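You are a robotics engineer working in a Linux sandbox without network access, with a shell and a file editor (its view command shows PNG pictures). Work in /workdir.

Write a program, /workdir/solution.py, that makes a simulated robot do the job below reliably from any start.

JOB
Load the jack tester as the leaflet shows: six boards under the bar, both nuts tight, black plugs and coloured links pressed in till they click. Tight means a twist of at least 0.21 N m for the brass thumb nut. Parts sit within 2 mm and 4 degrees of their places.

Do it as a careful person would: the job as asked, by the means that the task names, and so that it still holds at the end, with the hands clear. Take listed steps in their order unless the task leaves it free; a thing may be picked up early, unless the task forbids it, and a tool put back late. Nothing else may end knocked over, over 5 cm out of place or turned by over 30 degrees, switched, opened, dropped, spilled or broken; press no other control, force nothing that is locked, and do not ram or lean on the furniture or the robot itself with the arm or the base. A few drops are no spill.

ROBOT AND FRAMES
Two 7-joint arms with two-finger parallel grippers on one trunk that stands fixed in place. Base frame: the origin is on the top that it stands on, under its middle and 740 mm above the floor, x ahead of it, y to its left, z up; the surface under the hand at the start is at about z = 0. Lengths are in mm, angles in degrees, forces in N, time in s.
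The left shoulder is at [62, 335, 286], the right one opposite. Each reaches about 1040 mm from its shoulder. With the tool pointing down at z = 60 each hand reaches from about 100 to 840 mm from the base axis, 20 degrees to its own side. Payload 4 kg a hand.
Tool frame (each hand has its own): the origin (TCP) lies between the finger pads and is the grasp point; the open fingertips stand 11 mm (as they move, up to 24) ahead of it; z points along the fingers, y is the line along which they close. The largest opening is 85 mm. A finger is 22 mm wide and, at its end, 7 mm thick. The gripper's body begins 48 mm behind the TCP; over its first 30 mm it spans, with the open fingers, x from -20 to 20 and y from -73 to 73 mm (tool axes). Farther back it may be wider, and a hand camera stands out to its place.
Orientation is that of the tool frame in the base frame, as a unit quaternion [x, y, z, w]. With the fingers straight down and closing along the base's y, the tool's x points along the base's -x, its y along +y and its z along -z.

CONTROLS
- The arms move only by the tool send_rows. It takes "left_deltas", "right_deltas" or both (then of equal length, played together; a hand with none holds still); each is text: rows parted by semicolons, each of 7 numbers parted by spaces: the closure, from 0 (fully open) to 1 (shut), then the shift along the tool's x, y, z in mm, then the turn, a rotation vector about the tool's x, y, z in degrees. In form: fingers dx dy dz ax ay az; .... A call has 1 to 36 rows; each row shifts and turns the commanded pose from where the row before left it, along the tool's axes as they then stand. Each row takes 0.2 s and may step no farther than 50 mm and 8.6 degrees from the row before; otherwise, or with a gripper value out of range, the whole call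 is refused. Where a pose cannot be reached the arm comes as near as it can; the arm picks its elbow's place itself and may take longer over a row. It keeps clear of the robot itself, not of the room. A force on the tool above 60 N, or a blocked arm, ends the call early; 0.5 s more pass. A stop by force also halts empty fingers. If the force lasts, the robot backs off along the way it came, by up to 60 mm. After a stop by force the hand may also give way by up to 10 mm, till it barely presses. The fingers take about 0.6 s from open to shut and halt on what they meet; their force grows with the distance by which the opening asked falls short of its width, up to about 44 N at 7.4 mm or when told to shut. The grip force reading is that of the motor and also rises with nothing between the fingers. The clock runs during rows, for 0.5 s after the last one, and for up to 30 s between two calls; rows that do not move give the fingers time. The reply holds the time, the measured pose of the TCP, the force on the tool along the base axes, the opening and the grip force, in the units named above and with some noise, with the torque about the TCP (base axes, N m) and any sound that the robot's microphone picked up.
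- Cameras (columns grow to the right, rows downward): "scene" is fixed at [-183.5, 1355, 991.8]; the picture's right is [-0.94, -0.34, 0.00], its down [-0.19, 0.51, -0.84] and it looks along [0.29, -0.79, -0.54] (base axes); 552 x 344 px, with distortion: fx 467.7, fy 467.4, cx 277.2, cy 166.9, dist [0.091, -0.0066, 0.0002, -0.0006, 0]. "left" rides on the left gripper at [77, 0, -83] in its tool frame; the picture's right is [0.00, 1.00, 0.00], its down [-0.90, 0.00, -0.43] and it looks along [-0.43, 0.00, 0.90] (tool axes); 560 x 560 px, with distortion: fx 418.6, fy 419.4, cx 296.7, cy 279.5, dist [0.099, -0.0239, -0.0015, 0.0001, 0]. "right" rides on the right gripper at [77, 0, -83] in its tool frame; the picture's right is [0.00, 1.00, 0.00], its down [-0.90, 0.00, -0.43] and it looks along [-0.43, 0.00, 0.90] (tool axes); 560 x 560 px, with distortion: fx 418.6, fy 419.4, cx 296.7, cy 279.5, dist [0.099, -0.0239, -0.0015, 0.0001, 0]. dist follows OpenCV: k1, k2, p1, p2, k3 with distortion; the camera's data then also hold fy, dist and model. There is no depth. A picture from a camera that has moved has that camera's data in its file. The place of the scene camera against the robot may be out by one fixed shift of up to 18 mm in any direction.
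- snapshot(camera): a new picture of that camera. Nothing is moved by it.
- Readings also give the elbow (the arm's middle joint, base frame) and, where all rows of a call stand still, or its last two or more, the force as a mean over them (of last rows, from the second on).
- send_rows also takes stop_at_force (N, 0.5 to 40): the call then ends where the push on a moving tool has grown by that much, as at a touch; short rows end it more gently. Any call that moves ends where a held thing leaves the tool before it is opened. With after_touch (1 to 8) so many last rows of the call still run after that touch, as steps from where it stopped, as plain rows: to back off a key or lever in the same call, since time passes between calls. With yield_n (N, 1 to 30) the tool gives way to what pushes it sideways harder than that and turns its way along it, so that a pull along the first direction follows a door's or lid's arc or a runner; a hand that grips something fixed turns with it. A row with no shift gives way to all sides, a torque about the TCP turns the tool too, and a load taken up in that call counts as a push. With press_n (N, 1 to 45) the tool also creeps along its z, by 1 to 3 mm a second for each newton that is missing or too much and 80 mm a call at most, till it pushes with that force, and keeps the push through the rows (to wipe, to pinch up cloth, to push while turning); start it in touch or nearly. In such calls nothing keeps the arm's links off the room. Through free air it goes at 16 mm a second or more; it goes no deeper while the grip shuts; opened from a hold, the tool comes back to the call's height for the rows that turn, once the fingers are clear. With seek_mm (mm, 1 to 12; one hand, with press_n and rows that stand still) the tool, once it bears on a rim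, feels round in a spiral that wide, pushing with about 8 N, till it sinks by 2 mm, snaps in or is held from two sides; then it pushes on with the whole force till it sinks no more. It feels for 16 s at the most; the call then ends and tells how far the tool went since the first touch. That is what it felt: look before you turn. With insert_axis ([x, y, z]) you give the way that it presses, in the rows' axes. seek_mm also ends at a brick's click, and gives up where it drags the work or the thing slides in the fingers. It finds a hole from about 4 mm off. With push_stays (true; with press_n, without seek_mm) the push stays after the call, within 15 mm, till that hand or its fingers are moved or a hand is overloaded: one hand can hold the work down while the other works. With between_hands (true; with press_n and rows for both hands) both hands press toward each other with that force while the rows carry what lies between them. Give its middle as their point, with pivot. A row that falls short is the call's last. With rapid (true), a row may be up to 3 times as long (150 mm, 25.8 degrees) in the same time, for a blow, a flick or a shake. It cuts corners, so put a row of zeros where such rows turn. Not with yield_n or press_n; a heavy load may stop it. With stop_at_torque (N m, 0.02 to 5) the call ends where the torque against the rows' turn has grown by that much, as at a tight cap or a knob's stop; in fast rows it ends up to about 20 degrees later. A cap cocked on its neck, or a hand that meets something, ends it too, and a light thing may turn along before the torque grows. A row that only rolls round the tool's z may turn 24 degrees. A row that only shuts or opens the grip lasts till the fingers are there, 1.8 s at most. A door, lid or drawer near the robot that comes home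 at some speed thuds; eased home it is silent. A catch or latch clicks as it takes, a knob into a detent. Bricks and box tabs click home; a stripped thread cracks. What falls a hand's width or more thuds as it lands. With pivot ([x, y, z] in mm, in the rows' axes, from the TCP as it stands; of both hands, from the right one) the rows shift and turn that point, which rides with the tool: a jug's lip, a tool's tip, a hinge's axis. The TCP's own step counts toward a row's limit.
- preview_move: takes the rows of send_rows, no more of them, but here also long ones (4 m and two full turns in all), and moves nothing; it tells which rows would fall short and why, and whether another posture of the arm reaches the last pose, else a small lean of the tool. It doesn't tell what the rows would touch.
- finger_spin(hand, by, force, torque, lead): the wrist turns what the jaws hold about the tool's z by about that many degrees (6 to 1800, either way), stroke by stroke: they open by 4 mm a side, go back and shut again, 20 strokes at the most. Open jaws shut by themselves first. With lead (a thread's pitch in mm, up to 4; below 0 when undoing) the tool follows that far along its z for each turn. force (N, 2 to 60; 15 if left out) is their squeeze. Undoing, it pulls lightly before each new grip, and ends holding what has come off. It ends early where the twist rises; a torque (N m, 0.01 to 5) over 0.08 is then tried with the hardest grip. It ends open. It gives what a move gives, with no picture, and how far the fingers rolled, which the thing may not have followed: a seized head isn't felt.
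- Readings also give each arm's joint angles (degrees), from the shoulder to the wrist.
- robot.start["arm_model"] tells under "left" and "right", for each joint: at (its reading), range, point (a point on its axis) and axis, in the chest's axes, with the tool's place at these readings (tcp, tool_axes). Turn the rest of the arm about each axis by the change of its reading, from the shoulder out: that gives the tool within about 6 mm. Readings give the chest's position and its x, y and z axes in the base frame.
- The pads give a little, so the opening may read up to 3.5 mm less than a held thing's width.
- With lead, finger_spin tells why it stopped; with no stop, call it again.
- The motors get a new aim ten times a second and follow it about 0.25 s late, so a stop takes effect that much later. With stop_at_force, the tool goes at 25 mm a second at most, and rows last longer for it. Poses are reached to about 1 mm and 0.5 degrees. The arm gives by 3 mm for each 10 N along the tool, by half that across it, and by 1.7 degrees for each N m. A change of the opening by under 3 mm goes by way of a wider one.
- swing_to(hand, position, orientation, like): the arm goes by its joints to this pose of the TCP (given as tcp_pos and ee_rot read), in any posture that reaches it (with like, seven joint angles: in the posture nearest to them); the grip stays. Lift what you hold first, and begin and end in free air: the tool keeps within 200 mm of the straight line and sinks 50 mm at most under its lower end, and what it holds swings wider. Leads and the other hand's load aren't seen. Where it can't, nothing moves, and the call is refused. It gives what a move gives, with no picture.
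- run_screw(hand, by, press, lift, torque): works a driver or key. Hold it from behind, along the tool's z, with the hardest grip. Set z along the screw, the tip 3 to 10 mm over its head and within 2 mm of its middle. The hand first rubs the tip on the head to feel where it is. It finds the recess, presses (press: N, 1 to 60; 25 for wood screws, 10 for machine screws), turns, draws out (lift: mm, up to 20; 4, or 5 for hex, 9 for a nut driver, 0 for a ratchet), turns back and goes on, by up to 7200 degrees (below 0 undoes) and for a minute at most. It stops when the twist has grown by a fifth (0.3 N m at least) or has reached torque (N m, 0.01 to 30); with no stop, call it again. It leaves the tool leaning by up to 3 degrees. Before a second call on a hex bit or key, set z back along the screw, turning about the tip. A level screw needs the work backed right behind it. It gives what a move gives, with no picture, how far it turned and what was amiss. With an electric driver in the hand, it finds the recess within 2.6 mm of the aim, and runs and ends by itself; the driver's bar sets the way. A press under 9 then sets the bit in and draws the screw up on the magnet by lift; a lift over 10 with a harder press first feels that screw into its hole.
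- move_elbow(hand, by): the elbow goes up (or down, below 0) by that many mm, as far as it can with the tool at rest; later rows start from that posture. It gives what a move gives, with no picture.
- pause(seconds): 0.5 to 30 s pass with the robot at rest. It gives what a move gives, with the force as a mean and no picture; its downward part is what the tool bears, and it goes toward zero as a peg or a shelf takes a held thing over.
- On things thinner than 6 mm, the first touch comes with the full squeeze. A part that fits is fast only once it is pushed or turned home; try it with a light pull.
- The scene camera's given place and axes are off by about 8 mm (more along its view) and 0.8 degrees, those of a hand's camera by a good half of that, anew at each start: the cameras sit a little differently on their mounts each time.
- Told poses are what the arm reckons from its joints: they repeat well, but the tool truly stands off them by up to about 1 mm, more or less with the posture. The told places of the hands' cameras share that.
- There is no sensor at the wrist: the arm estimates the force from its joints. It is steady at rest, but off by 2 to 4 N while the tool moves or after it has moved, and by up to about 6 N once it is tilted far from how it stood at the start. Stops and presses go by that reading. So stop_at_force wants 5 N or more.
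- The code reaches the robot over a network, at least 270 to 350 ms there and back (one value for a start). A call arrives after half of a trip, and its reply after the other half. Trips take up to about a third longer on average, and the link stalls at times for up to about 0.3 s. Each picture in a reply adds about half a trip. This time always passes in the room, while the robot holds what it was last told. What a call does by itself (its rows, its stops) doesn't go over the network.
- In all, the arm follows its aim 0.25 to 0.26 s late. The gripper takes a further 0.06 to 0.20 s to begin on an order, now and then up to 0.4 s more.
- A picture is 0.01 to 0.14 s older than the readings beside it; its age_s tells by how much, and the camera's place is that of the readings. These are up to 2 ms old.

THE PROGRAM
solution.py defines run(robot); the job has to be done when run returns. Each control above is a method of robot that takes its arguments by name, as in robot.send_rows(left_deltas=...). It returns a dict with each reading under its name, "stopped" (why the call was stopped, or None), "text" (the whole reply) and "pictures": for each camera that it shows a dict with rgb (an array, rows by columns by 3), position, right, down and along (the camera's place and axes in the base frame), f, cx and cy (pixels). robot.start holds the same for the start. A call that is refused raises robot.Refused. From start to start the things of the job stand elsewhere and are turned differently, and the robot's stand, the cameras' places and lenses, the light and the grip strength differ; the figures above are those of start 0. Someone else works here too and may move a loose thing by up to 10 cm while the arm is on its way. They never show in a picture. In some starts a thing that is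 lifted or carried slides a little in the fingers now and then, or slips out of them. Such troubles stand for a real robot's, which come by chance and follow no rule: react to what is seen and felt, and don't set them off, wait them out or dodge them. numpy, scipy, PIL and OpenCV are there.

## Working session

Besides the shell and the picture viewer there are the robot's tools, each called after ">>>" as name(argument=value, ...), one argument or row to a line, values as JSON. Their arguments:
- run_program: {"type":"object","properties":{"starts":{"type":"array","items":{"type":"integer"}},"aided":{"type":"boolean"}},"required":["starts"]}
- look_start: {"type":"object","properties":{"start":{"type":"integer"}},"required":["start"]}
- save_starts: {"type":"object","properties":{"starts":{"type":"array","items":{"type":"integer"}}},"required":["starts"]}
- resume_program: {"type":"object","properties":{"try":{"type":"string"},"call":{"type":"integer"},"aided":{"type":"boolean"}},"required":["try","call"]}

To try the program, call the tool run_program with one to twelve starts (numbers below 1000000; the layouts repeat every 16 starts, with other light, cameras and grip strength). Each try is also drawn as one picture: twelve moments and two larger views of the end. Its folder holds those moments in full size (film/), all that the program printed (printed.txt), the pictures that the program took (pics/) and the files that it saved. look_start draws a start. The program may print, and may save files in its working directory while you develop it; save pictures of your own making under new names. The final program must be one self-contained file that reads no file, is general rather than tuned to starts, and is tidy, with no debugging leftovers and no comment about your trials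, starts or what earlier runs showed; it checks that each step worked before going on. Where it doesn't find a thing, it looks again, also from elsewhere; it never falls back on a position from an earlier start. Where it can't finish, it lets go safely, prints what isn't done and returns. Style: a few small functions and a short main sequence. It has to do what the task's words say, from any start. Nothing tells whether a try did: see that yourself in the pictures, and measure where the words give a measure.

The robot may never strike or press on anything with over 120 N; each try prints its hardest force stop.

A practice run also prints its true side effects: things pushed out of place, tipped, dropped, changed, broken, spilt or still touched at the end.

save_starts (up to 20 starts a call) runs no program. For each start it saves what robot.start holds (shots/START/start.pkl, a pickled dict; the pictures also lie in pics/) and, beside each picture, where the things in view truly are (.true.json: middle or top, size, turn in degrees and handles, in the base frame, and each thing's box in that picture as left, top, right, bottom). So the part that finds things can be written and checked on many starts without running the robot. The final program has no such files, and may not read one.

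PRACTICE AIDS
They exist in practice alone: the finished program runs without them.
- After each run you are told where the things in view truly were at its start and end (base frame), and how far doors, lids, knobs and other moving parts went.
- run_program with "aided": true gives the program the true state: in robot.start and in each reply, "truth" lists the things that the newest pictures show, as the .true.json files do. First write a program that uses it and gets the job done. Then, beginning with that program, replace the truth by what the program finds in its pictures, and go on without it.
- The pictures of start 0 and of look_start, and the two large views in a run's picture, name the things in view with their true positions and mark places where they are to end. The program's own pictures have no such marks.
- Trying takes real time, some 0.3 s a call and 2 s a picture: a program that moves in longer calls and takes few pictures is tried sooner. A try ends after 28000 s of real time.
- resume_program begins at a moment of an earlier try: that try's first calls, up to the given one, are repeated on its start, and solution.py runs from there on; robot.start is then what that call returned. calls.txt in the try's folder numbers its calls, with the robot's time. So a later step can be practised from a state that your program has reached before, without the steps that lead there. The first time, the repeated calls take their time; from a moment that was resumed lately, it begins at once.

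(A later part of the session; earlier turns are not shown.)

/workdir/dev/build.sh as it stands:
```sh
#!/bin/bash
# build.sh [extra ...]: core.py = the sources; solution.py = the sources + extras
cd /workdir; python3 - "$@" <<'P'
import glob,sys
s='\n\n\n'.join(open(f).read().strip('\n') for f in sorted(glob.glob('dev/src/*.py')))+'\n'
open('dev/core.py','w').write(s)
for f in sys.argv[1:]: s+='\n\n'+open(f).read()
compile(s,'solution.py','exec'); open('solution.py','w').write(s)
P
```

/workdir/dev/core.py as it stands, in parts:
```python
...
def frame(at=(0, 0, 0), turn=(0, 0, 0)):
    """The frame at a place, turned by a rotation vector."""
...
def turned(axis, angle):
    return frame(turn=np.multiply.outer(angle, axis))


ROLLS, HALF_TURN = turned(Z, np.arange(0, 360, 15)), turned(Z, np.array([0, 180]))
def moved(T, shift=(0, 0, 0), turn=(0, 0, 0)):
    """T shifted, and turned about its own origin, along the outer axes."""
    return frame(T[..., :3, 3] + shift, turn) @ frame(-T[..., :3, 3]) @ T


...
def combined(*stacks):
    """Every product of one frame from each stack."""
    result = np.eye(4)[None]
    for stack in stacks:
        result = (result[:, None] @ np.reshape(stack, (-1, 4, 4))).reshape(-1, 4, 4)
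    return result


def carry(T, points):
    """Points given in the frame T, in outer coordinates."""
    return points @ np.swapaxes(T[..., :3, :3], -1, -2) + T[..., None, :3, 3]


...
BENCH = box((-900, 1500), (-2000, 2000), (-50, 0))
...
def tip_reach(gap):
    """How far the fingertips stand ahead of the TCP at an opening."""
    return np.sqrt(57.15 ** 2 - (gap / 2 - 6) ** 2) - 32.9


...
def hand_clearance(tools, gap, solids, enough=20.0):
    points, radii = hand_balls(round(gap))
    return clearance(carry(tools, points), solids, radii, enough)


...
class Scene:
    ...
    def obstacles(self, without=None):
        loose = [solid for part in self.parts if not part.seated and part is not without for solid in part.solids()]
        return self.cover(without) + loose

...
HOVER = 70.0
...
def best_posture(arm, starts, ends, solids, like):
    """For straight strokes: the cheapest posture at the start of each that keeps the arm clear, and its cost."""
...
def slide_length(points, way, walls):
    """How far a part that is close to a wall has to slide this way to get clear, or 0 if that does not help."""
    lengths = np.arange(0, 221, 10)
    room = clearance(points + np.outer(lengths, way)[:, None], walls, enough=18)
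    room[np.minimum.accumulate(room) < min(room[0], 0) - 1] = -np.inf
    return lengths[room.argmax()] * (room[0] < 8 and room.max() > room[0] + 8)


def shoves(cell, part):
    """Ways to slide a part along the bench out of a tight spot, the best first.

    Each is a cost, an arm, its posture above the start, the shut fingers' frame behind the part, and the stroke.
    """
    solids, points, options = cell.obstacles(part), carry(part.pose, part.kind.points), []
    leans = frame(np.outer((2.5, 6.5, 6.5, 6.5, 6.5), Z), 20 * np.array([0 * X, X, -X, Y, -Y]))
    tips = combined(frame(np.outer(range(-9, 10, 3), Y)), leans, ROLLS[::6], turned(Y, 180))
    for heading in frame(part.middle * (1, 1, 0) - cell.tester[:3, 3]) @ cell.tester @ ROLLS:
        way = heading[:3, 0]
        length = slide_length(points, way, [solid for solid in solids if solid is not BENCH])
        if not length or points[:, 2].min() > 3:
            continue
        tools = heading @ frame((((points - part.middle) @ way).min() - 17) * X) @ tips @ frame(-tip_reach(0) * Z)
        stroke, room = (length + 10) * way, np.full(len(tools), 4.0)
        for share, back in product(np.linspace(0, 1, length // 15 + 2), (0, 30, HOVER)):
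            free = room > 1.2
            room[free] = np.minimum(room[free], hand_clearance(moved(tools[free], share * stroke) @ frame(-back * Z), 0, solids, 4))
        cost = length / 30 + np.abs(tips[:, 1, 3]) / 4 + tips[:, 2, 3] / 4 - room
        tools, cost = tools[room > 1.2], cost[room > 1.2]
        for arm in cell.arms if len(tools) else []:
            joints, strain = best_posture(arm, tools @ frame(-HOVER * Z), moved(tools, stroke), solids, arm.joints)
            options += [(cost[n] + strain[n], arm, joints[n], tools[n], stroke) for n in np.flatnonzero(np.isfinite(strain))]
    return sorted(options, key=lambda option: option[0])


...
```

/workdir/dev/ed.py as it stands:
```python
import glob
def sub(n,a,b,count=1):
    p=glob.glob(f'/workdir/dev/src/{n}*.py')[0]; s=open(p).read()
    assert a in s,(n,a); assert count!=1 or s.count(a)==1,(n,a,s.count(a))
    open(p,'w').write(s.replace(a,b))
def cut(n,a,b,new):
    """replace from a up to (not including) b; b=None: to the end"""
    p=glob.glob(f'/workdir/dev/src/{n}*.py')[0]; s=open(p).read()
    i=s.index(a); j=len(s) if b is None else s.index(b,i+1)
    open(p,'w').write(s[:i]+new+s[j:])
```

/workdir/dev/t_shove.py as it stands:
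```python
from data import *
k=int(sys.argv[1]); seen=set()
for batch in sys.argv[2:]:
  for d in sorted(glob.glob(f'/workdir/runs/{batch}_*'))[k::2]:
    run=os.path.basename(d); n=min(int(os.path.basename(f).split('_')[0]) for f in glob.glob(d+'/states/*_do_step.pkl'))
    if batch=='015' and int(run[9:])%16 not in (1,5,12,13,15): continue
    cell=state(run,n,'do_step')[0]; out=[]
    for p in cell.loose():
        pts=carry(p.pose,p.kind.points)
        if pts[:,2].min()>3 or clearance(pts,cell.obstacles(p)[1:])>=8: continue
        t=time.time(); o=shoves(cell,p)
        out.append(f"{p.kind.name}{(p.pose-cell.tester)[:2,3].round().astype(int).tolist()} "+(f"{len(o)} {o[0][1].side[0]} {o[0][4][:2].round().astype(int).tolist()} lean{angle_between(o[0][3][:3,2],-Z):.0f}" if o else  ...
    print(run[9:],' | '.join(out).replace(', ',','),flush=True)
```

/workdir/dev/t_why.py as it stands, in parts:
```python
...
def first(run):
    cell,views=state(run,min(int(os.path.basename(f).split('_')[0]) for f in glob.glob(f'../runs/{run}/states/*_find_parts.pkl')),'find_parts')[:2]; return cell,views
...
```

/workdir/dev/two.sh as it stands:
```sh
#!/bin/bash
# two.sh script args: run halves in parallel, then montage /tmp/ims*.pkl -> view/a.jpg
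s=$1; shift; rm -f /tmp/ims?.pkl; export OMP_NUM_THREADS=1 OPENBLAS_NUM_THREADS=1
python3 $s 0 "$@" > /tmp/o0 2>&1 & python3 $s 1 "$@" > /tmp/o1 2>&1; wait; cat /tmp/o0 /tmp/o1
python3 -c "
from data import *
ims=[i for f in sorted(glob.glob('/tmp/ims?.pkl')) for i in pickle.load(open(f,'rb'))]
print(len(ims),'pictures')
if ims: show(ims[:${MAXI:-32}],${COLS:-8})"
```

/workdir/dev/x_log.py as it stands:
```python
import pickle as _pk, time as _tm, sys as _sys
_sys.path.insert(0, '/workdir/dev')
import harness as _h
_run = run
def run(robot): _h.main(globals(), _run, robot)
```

>>> run_program(
  starts=[43,38,40,21,35],
  aided=true,
)

```text
start 43: the program ran to its end; ended at 321 s after 133 calls; force stops 0; side effects: none; picture: runs/022_start43/film.png
truly, at the start (base frame, mm): jack board middle [401.0, 621.0, 14.0], turned -72.0 degrees; jack board middle [329.0, 486.0, 14.0], turned -92.0 degrees; jack board middle [325.0, 697.0, 9.0], turned 152.0 degrees; jack board middle [89.0, 646.0, 9.0], turned -130.0 degrees; clamp bar middle [485.0, 133.0, 7.0], turned -89.0 degrees; brass thumb nut middle [442.0, -60.0, 8.0], turned -79.0 degrees; brass thumb nut middle [175.0, -16.0, 8.0], turned -135.0 degrees; black test plug middle [225.0, 189.0, 7.0], turned -159.0 degrees; black test plug middle [260.0, -3.0, 25.0], turned 80.0 degrees; black test plug middle [277.0, 115.0, 7.0], turned 112.0 degrees; black test plug middle [104.0, 13.0, 7.0], turned 15.0 degrees; black test plug middle [442.0, 127.0, 6.0], turned 51.0 degrees; black test plug middle [414.0, 258.0, 8.0], turned 56.0 degrees; red link plug middle [194.0, 61.0, 7.0], turned 108.0 degrees; yellow link plug middle [155.0, 191.0, 20.0], turned -140.0 degrees; black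 push rivet middle [370.0, -97.0, 12.0], turned -90.0 degrees
truly, at the end (base frame, mm): jack board middle [445.0, 623.0, 9.0], turned -74.0 degrees; jack board middle [454.0, 475.0, 9.0], turned -91.0 degrees; jack board middle [325.0, 697.0, 9.0], turned 152.0 degrees; jack board middle [89.0, 646.0, 9.0], turned -130.0 degrees; clamp bar middle [485.0, 133.0, 7.0], turned -89.0 degrees; brass thumb nut middle [442.0, -60.0, 8.0], turned -79.0 degrees; brass thumb nut middle [175.0, -16.0, 8.0], turned -135.0 degrees; black test plug middle [224.0, 168.0, 6.0], turned -136.0 degrees; black test plug middle [260.0, -3.0, 25.0], turned 80.0 degrees; black test plug middle [181.0, 105.0, 6.0], turned 147.0 degrees; black test plug middle [104.0, 13.0, 7.0], turned 15.0 degrees; black test plug middle [442.0, 127.0, 6.0], turned 51.0 degrees; black test plug middle [414.0, 258.0, 8.0], turned 56.0 degrees; red link plug middle [194.0, 61.0, 7.0], turned 108.0 degrees; yellow link plug middle [155.0, 191.0, 20.0], turned -140.0 degrees; blue drive gear middle [270.0, -565.0, 31.0], turned -90.0 degrees
plug [-37, -180, 7] True [-141, -181, 7] -> [-134, -189, 6] w13 c3
plug [-90, -106, 6] True [-96, -128, 6] -> [-91, -127, 6] w13 c4
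board [86, 323, 5] True [152, 323, 5] -> [130, 328, 0] w11 c0
board [14, 194, 6] True [159, 194, 7] -> [139, 180, 0] w11 c1
real 338 s, cpu 49 s

start 38: the program ran to its end; ended at 298 s after 125 calls; force stops 0; side effects: none; picture: runs/022_start38/film.png
truly, at the start (base frame, mm): jack board middle [386.0, 369.0, 9.0], turned -6.0 degrees; jack board middle [303.0, 253.0, 15.0], turned -47.0 degrees; jack board middle [295.0, 356.0, 9.0], turned 29.0 degrees; jack board middle [86.0, 205.0, 9.0], turned 25.0 degrees; jack board middle [480.0, 223.0, 9.0], turned 153.0 degrees; jack board middle [473.0, 294.0, 9.0], turned 141.0 degrees; clamp bar middle [455.0, -5.0, 21.0], turned -90.0 degrees; brass thumb nut middle [205.0, -119.0, 8.0], turned -37.0 degrees; brass thumb nut middle [175.0, -316.0, 8.0], turned 176.0 degrees; black test plug middle [186.0, -399.0, 7.0], turned 96.0 degrees; black test plug middle [238.0, -190.0, 7.0], turned 91.0 degrees; black test plug middle [160.0, 68.0, 7.0], turned -111.0 degrees; black test plug middle [156.0, -269.0, 7.0], turned -110.0 degrees; black test plug middle [362.0, -336.0, 7.0], turned 96.0 degrees; black test plug middle [399.0, -134.0, 7.0], turned 167.0 degrees; red link plug middle [441.0, -246.0, 7.0], turned -150.0 degrees
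truly, at the end (base frame, mm): jack board middle [386.0, 369.0, 9.0], turned -6.0 degrees; jack board middle [303.0, 253.0, 15.0], turned -47.0 degrees; jack board middle [295.0, 356.0, 9.0], turned 29.0 degrees; jack board middle [86.0, 205.0, 9.0], turned 25.0 degrees; jack board middle [480.0, 223.0, 9.0], turned 153.0 degrees; jack board middle [473.0, 294.0, 9.0], turned 141.0 degrees; clamp bar middle [455.0, -5.0, 21.0], turned -90.0 degrees; brass thumb nut middle [205.0, -119.0, 8.0], turned -37.0 degrees; brass thumb nut middle [175.0, -316.0, 8.0], turned 176.0 degrees; black test plug middle [186.0, -399.0, 7.0], turned 96.0 degrees; black test plug middle [174.0, -190.0, 6.0], turned 85.0 degrees; black test plug middle [160.0, 68.0, 7.0], turned -111.0 degrees; black test plug middle [156.0, -269.0, 7.0], turned -110.0 degrees; black test plug middle [398.0, -134.0, 6.0], turned 165.0 degrees; red link plug middle [449.0, -297.0, 7.0], turned 178.0 degrees; yellow link plug middle [502.0, -20.0, 20.0], turned 35.0 degrees
plug [-76, -186, 6] True [-141, -186, 6] -> [-140, -185, 6] w13 c3
blue link [61, -181, 20] True [119, -185, 21] -> [112, -166, 7] w39 c7
plug [48, -332, 7] True [82, -332, 8] -> [78, -331, 7] w43 c9
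red link [126, -241, 8] True [142, -302, 8] -> [134, -293, 7] w39 c7
real 312 s, cpu 51 s

start 40: the program ran to its end; ended at 339 s after 131 calls; force stops 0; side effects: none; picture: runs/022_start40/film.png
truly, at the start (base frame, mm): jack board middle [211.0, -21.0, 9.0], turned 61.0 degrees; jack board middle [327.0, 144.0, 15.0], turned 179.0 degrees; jack board middle [242.0, 229.0, 13.0], turned 55.0 degrees; jack board middle [53.0, 172.0, 9.0], turned 63.0 degrees; jack board middle [123.0, 17.0, 9.0], turned 155.0 degrees; jack board middle [475.0, 151.0, 9.0], turned 24.0 degrees; clamp bar middle [455.0, -105.0, 21.0], turned -90.0 degrees; brass thumb nut middle [434.0, -411.0, 8.0], turned 61.0 degrees; brass thumb nut middle [202.0, -407.0, 8.0], turned 166.0 degrees; black test plug middle [215.0, -183.0, 7.0], turned -88.0 degrees; black test plug middle [161.0, -356.0, 7.0], turned -117.0 degrees; black test plug middle [517.0, -391.0, 7.0], turned 3.0 degrees; black test plug middle [277.0, -290.0, 6.0], turned 103.0 degrees; black test plug middle [348.0, -440.0, 7.0], turned 69.0 degrees; black test plug middle [279.0, -457.0, 7.0], turned -107.0 degrees; red link plug middle [444.0, -307.0, 7.0], turned -42.0 degrees
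truly, at the end (base frame, mm): jack board middle [211.0, -21.0, 9.0], turned 61.0 degrees; jack board middle [53.0, 172.0, 9.0], turned 63.0 degrees; jack board middle [123.0, 17.0, 9.0], turned 155.0 degrees; clamp bar middle [455.0, -105.0, 21.0], turned -90.0 degrees; brass thumb nut middle [435.0, -410.0, 8.0], turned 63.0 degrees; brass thumb nut middle [202.0, -407.0, 8.0], turned 166.0 degrees; black test plug middle [216.0, -205.0, 6.0], turned 94.0 degrees; black test plug middle [161.0, -356.0, 7.0], turned -117.0 degrees; black test plug middle [517.0, -391.0, 7.0], turned 3.0 degrees; black test plug middle [174.0, -295.0, 6.0], turned 104.0 degrees; black test plug middle [437.0, -431.0, 6.0], turned 111.0 degrees; black test plug middle [260.0, -453.0, 6.0], turned -112.0 degrees; red link plug middle [444.0, -307.0, 7.0], turned -42.0 degrees; yellow link plug middle [210.0, -489.0, 20.0], turned 34.0 degrees; blue link plug middle [499.0, -177.0, 20.0], turned 122.0 degrees; steel axle middle [260.0, -581.0, 22.0], turned -90.0 degrees
plug [-37, -185, 7] True [-141, -186, 6] -> [-140, -190, 7] w13 c3
plug [-100, -78, 6] True [-118, -108, 6] -> [-99, -100, 6] w13 c6
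plug [-37, -352, 8] True [-73, -351, 8] -> [-55, -348, 7] w43 c12
plug [33, -335, 7] True [169, -335, 8] -> [123, -325, 6] w43 c7
real 341 s, cpu 51 s

start 21: the program ran to its end; ended at 247 s after 101 calls; force stops 0; side effects: none; picture: runs/022_start21/film.png
truly, at the start (base frame, mm): jack board middle [380.0, 382.0, 9.0], turned 58.0 degrees; jack board middle [313.0, 182.0, 14.0], turned 9.0 degrees; jack board middle [364.0, 252.0, 15.0], turned -56.0 degrees; jack board middle [169.0, 397.0, 9.0], turned 2.0 degrees; jack board middle [476.0, 258.0, 9.0], turned 117.0 degrees; jack board middle [61.0, 182.0, 9.0], turned -141.0 degrees; clamp bar middle [455.0, -5.0, 21.0], turned -90.0 degrees; brass thumb nut middle [411.0, 53.0, 8.0], turned 94.0 degrees; brass thumb nut middle [435.0, -299.0, 8.0], turned -115.0 degrees; black test plug middle [161.0, -164.0, 7.0], turned 113.0 degrees; black test plug middle [491.0, -255.0, 7.0], turned 167.0 degrees; black test plug middle [125.0, -100.0, 7.0], turned 44.0 degrees; black test plug middle [225.0, -156.0, 7.0], turned 178.0 degrees; black test plug middle [72.0, -189.0, 7.0], turned -101.0 degrees; black test plug middle [330.0, -336.0, 7.0], turned 98.0 degrees; red link plug middle [198.0, -81.0, 20.0], turned 98.0 degrees
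truly, at the end (base frame, mm): jack board middle [380.0, 382.0, 9.0], turned 58.0 degrees; jack board middle [198.0, 187.0, 9.0], turned 1.0 degrees; jack board middle [364.0, 252.0, 15.0], turned -56.0 degrees; jack board middle [169.0, 397.0, 9.0], turned 2.0 degrees; jack board middle [476.0, 258.0, 9.0], turned 117.0 degrees; jack board middle [61.0, 182.0, 9.0], turned -141.0 degrees; clamp bar middle [455.0, -5.0, 21.0], turned -90.0 degrees; brass thumb nut middle [411.0, 53.0, 8.0], turned 94.0 degrees; brass thumb nut middle [435.0, -299.0, 8.0], turned -115.0 degrees; black test plug middle [161.0, -164.0, 7.0], turned 113.0 degrees; black test plug middle [491.0, -255.0, 7.0], turned 167.0 degrees; black test plug middle [125.0, -100.0, 7.0], turned 44.0 degrees; black test plug middle [72.0, -189.0, 7.0], turned -101.0 degrees; black test plug middle [348.0, -335.0, 6.0], turned 96.0 degrees; red link plug middle [198.0, -81.0, 20.0], turned 98.0 degrees; steel axle middle [260.0, -523.0, 22.0], turned -90.0 degrees
board [-2, 189, 5] True [-137, 189, 5] -> [-117, 192, 0] w11 c1
yellow link [10, -183, 20] True [165, -183, 21] -> [164, -176, 7] w33 c2
plug [14, -331, 6] True [40, -331, 7] -> [32, -329, 6] w43 c10
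plug [-90, -150, 6] False [-90, -150, 6] -> [-90, -150, 6] w43 c8
real 281 s, cpu 51 s

start 35: the program ran to its end; ended at 224 s after 85 calls; force stops 0; side effects: none; picture: runs/022_start35/film.png
truly, at the start (base frame, mm): jack board middle [367.0, 367.0, 9.0], turned 149.0 degrees; jack board middle [442.0, 347.0, 9.0], turned -3.0 degrees; jack board middle [282.0, 254.0, 15.0], turned 23.0 degrees; jack board middle [174.0, 150.0, 9.0], turned 161.0 degrees; jack board middle [358.0, 237.0, 15.0], turned 136.0 degrees; jack board middle [444.0, 197.0, 9.0], turned -53.0 degrees; clamp bar middle [455.0, -5.0, 21.0], turned -90.0 degrees; brass thumb nut middle [427.0, -336.0, 8.0], turned -110.0 degrees; brass thumb nut middle [459.0, -260.0, 8.0], turned 142.0 degrees; black test plug middle [511.0, -201.0, 7.0], turned -138.0 degrees; black test plug middle [127.0, -52.0, 7.0], turned 147.0 degrees; black test plug middle [368.0, -187.0, 14.0], turned -65.0 degrees; black test plug middle [202.0, -103.0, 7.0], turned -32.0 degrees; yellow link plug middle [201.0, 69.0, 20.0], turned 156.0 degrees; blue link plug middle [408.0, -65.0, 20.0], turned 7.0 degrees; leaflet middle [587.0, 84.0, 133.0], turned -89.0 degrees
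truly, at the end (base frame, mm): jack board middle [367.0, 367.0, 9.0], turned 149.0 degrees; jack board middle [442.0, 347.0, 9.0], turned -3.0 degrees; jack board middle [282.0, 254.0, 15.0], turned 23.0 degrees; jack board middle [174.0, 150.0, 9.0], turned 161.0 degrees; jack board middle [358.0, 237.0, 15.0], turned 136.0 degrees; jack board middle [444.0, 197.0, 9.0], turned -53.0 degrees; clamp bar middle [455.0, -5.0, 21.0], turned -90.0 degrees; brass thumb nut middle [427.0, -336.0, 8.0], turned -110.0 degrees; brass thumb nut middle [459.0, -260.0, 8.0], turned 142.0 degrees; black test plug middle [511.0, -201.0, 7.0], turned -138.0 degrees; black test plug middle [127.0, -52.0, 7.0], turned 147.0 degrees; black test plug middle [194.0, -199.0, 6.0], turned -85.0 degrees; black test plug middle [431.0, -165.0, 6.0], turned -70.0 degrees; black test plug middle [202.0, -103.0, 7.0], turned -32.0 degrees; yellow link plug middle [201.0, 69.0, 20.0], turned 156.0 degrees; blue link plug middle [408.0, -65.0, 20.0], turned 7.0 degrees
plug [-52, -182, 18] True [-126, -182, 18] -> [-122, -194, 6] w13 c5
plug [53, -182, 15] True [158, -182, 15] -> [195, -196, 6] w13 c0
real 236 s, cpu 42 s
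```

```bash
cd /workdir/runs; for s in 38 40 21 43; do echo $s; grep -B1 -A1 "'stop_at_force': 10" 022_start$s/trace.txt | grep -v "^--" | sed -e 's/q=\[[^]]*\]//' -e 's/\[[0-9]*+[0-9.]*\] send_//' -e "s/{'stop_at_force': //" -e 's/t=[0-9.]*//' | awk 'NR%3==1{a=$0} NR%3==2{b=$0} NR%3==0{ if(b~/stopped/){print a; print b; print $0}}' | cut -c1-200; done
```

```text
38
75  r n=11 8}  p=[343.3,-184.5,25.7] F=[0.2,1.8,0.9] gap=0.0/25.9  
76  r n=34 10}  p=[406.6,-187.6,26.2] F=[0.9,-0.7,0.7] gap=0.0/26.2  stopped in row 19 (right hand): the force on the tool changed by as much as was asked; the commanded pose now lies on the row's lin
77  r n=2   p=[401.5,-187.6,26.4] F=[3.2,-0.4,0.5] gap=0.0/25.7  
95  r n=11 8}  p=[332.6,-340.3,27.8] F=[0.3,-2.2,1.2] gap=0.0/24.0  
96  r n=29 10}  p=[371.9,-340.6,29.1] F=[0.3,-0.5,-0.4] gap=0.0/23.5  stopped in row 12 (right hand): the force on the tool changed by as much as was asked; the commanded pose now lies on the row's li
97  r n=2   p=[366.7,-341.1,28.8] F=[-1.2,1.3,1.0] gap=0.0/23.7  
40
96  r n=12 8}  p=[323.9,-453.6,29.1] F=[0.4,-0.2,4.0] gap=0.0/24.4  
97  r n=29 10}  p=[282.0,-454.1,31.1] F=[-0.6,0.2,2.2] gap=0.0/24.2  stopped in row 13 (right hand): the force on the tool changed by as much as was asked; the commanded pose now lies on the row's lin
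98  r n=2   p=[287.3,-453.6,29.2] F=[-1.2,-0.6,1.4] gap=0.0/25.1  
21
43
82  l n=11 8}  p=[221.9,219.5,28.5] F=[1.2,-1.8,0.9] gap=0.0/25.5  
83  l n=14 10}  p=[213.4,191.5,29.5] F=[-0.1,-1.8,1.4] gap=0.0/25.2  stopped in row 10 (left hand): the force on the tool changed by as much as was asked; the commanded pose now lies on the row's line
84  l n=2   p=[215.9,197.1,28.3] F=[-1.4,-0.8,0.6] gap=0.0/25.5  
```

```bash
cd /workdir/dev; python3 - <<'E'
from ed import *
cut('70','def shoves(',None,'''def stroke_clearance(tools, stroke, walls):
    """The room that the shut fingers have along a level stroke from each of these frames, and above it."""
    room = np.full(len(tools), 4.0)
    for share, back in product(np.linspace(0, 1, int(norm(stroke) / 15) + 2), (0, 30, HOVER)):
        free = room > 0
        room[free] = np.minimum(room[free], hand_clearance(moved(tools[free], share * stroke) @ frame(-back * Z), 0, walls, 4))
    return room


def shoves(cell, part):
    """Ways to slide a part along the bench out of a tight spot, the best first.

    Each is a cost, an arm, its posture above the start, the shut fingers' frame behind the part, and the stroke.
    """
    solids, points, options = cell.obstacles(part), carry(part.pose, part.kind.points), []
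    walls = [solid for solid in solids if solid is not BENCH]
    leans = frame(np.outer((2.2, 6, 6, 6), Z), 20 * np.array([0 * X, X, -X, -Y]))
    tips = combined(frame(np.outer(range(-9, 10, 3), Y)), leans, ROLLS[::6], turned(Y, 180))
    for heading in moved(cell.tester, part.middle * (1, 1, 0) - cell.tester[:3, 3]) @ ROLLS:
        way = heading[:3, 0]
        length = slide_length(points, way, walls)
        if length and points[:, 2].min() < 3:
            tools = heading @ frame((((points - part.middle) @ way).min() - 17) * X) @ tips @ frame(-tip_reach(0) * Z)
            stroke = (length + 15) * way
            room = stroke_clearance(tools, stroke, walls)
            cost = np.where(room > 1.2, length / 30 + np.abs(tips[:, 1, 3]) / 4 + tips[:, 2, 3] / 2 - room, np.inf)
            for arm in cell.arms if np.isfinite(cost).any() else []:
                joints, strain = best_posture(arm, tools @ frame(-HOVER * Z), moved(tools, stroke), solids, arm.joints)
                options += [(cost[n] + strain[n], arm, joints[n], tools[n], stroke) for n in np.flatnonzero(np.isfinite(cost + strain))]
    return sorted(options, key=lambda option: option[0])
''')
E
./build.sh dev/x_log.py; python3 lint.py; ./two.sh t_shove.py 017 | grep -oE "(plug|link)\[-?[0-9]+,-(1[78]|3[345])[0-9]\] [^|]*" | tr '\n' '|'
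```

```text
undefined set()
208 [(32, 'route'), (28, 'free_grips'), (26, 'look'), (26, 'layings'), (22, 'holds_of'), (21, 'shoves')] maxline 137 lines 2028
plug[-51,-181] 8 l [-85,0] lean0 0s |plug[54,-182] 12 r [85,0] lean0 0s|link[62,-181] 10 r [135,0] lean0 0s |plug[48,-331] 30 r [115,0] lean0 0s |plug[-76,-185] 8 l [-75,0] lean0 0s |plug[-37,-186] 6 l [-115,0] lean0 0s |plug[-36,-353] 31 r [-115,0] lean20 0s |plug[33,-336] 50 r [155,0] lean0 0s|plug[-60,-344] 38 l [-75,0] lean20 0s |plug[40,-357] NONE 0s|plug[67,-177] 8 l [125,0] lean0 0s|plug[121,-337] 1560 r [-6,-24] lean0 1s|link[89,-336] 102 r [75,0] lean0 0s |link[-49,-350] NONE 0s |plug[61,-182] 4 l [-205,0] lean0 0s|plug[-38,-180] 8 r [-115,0] lean0 0s |
```

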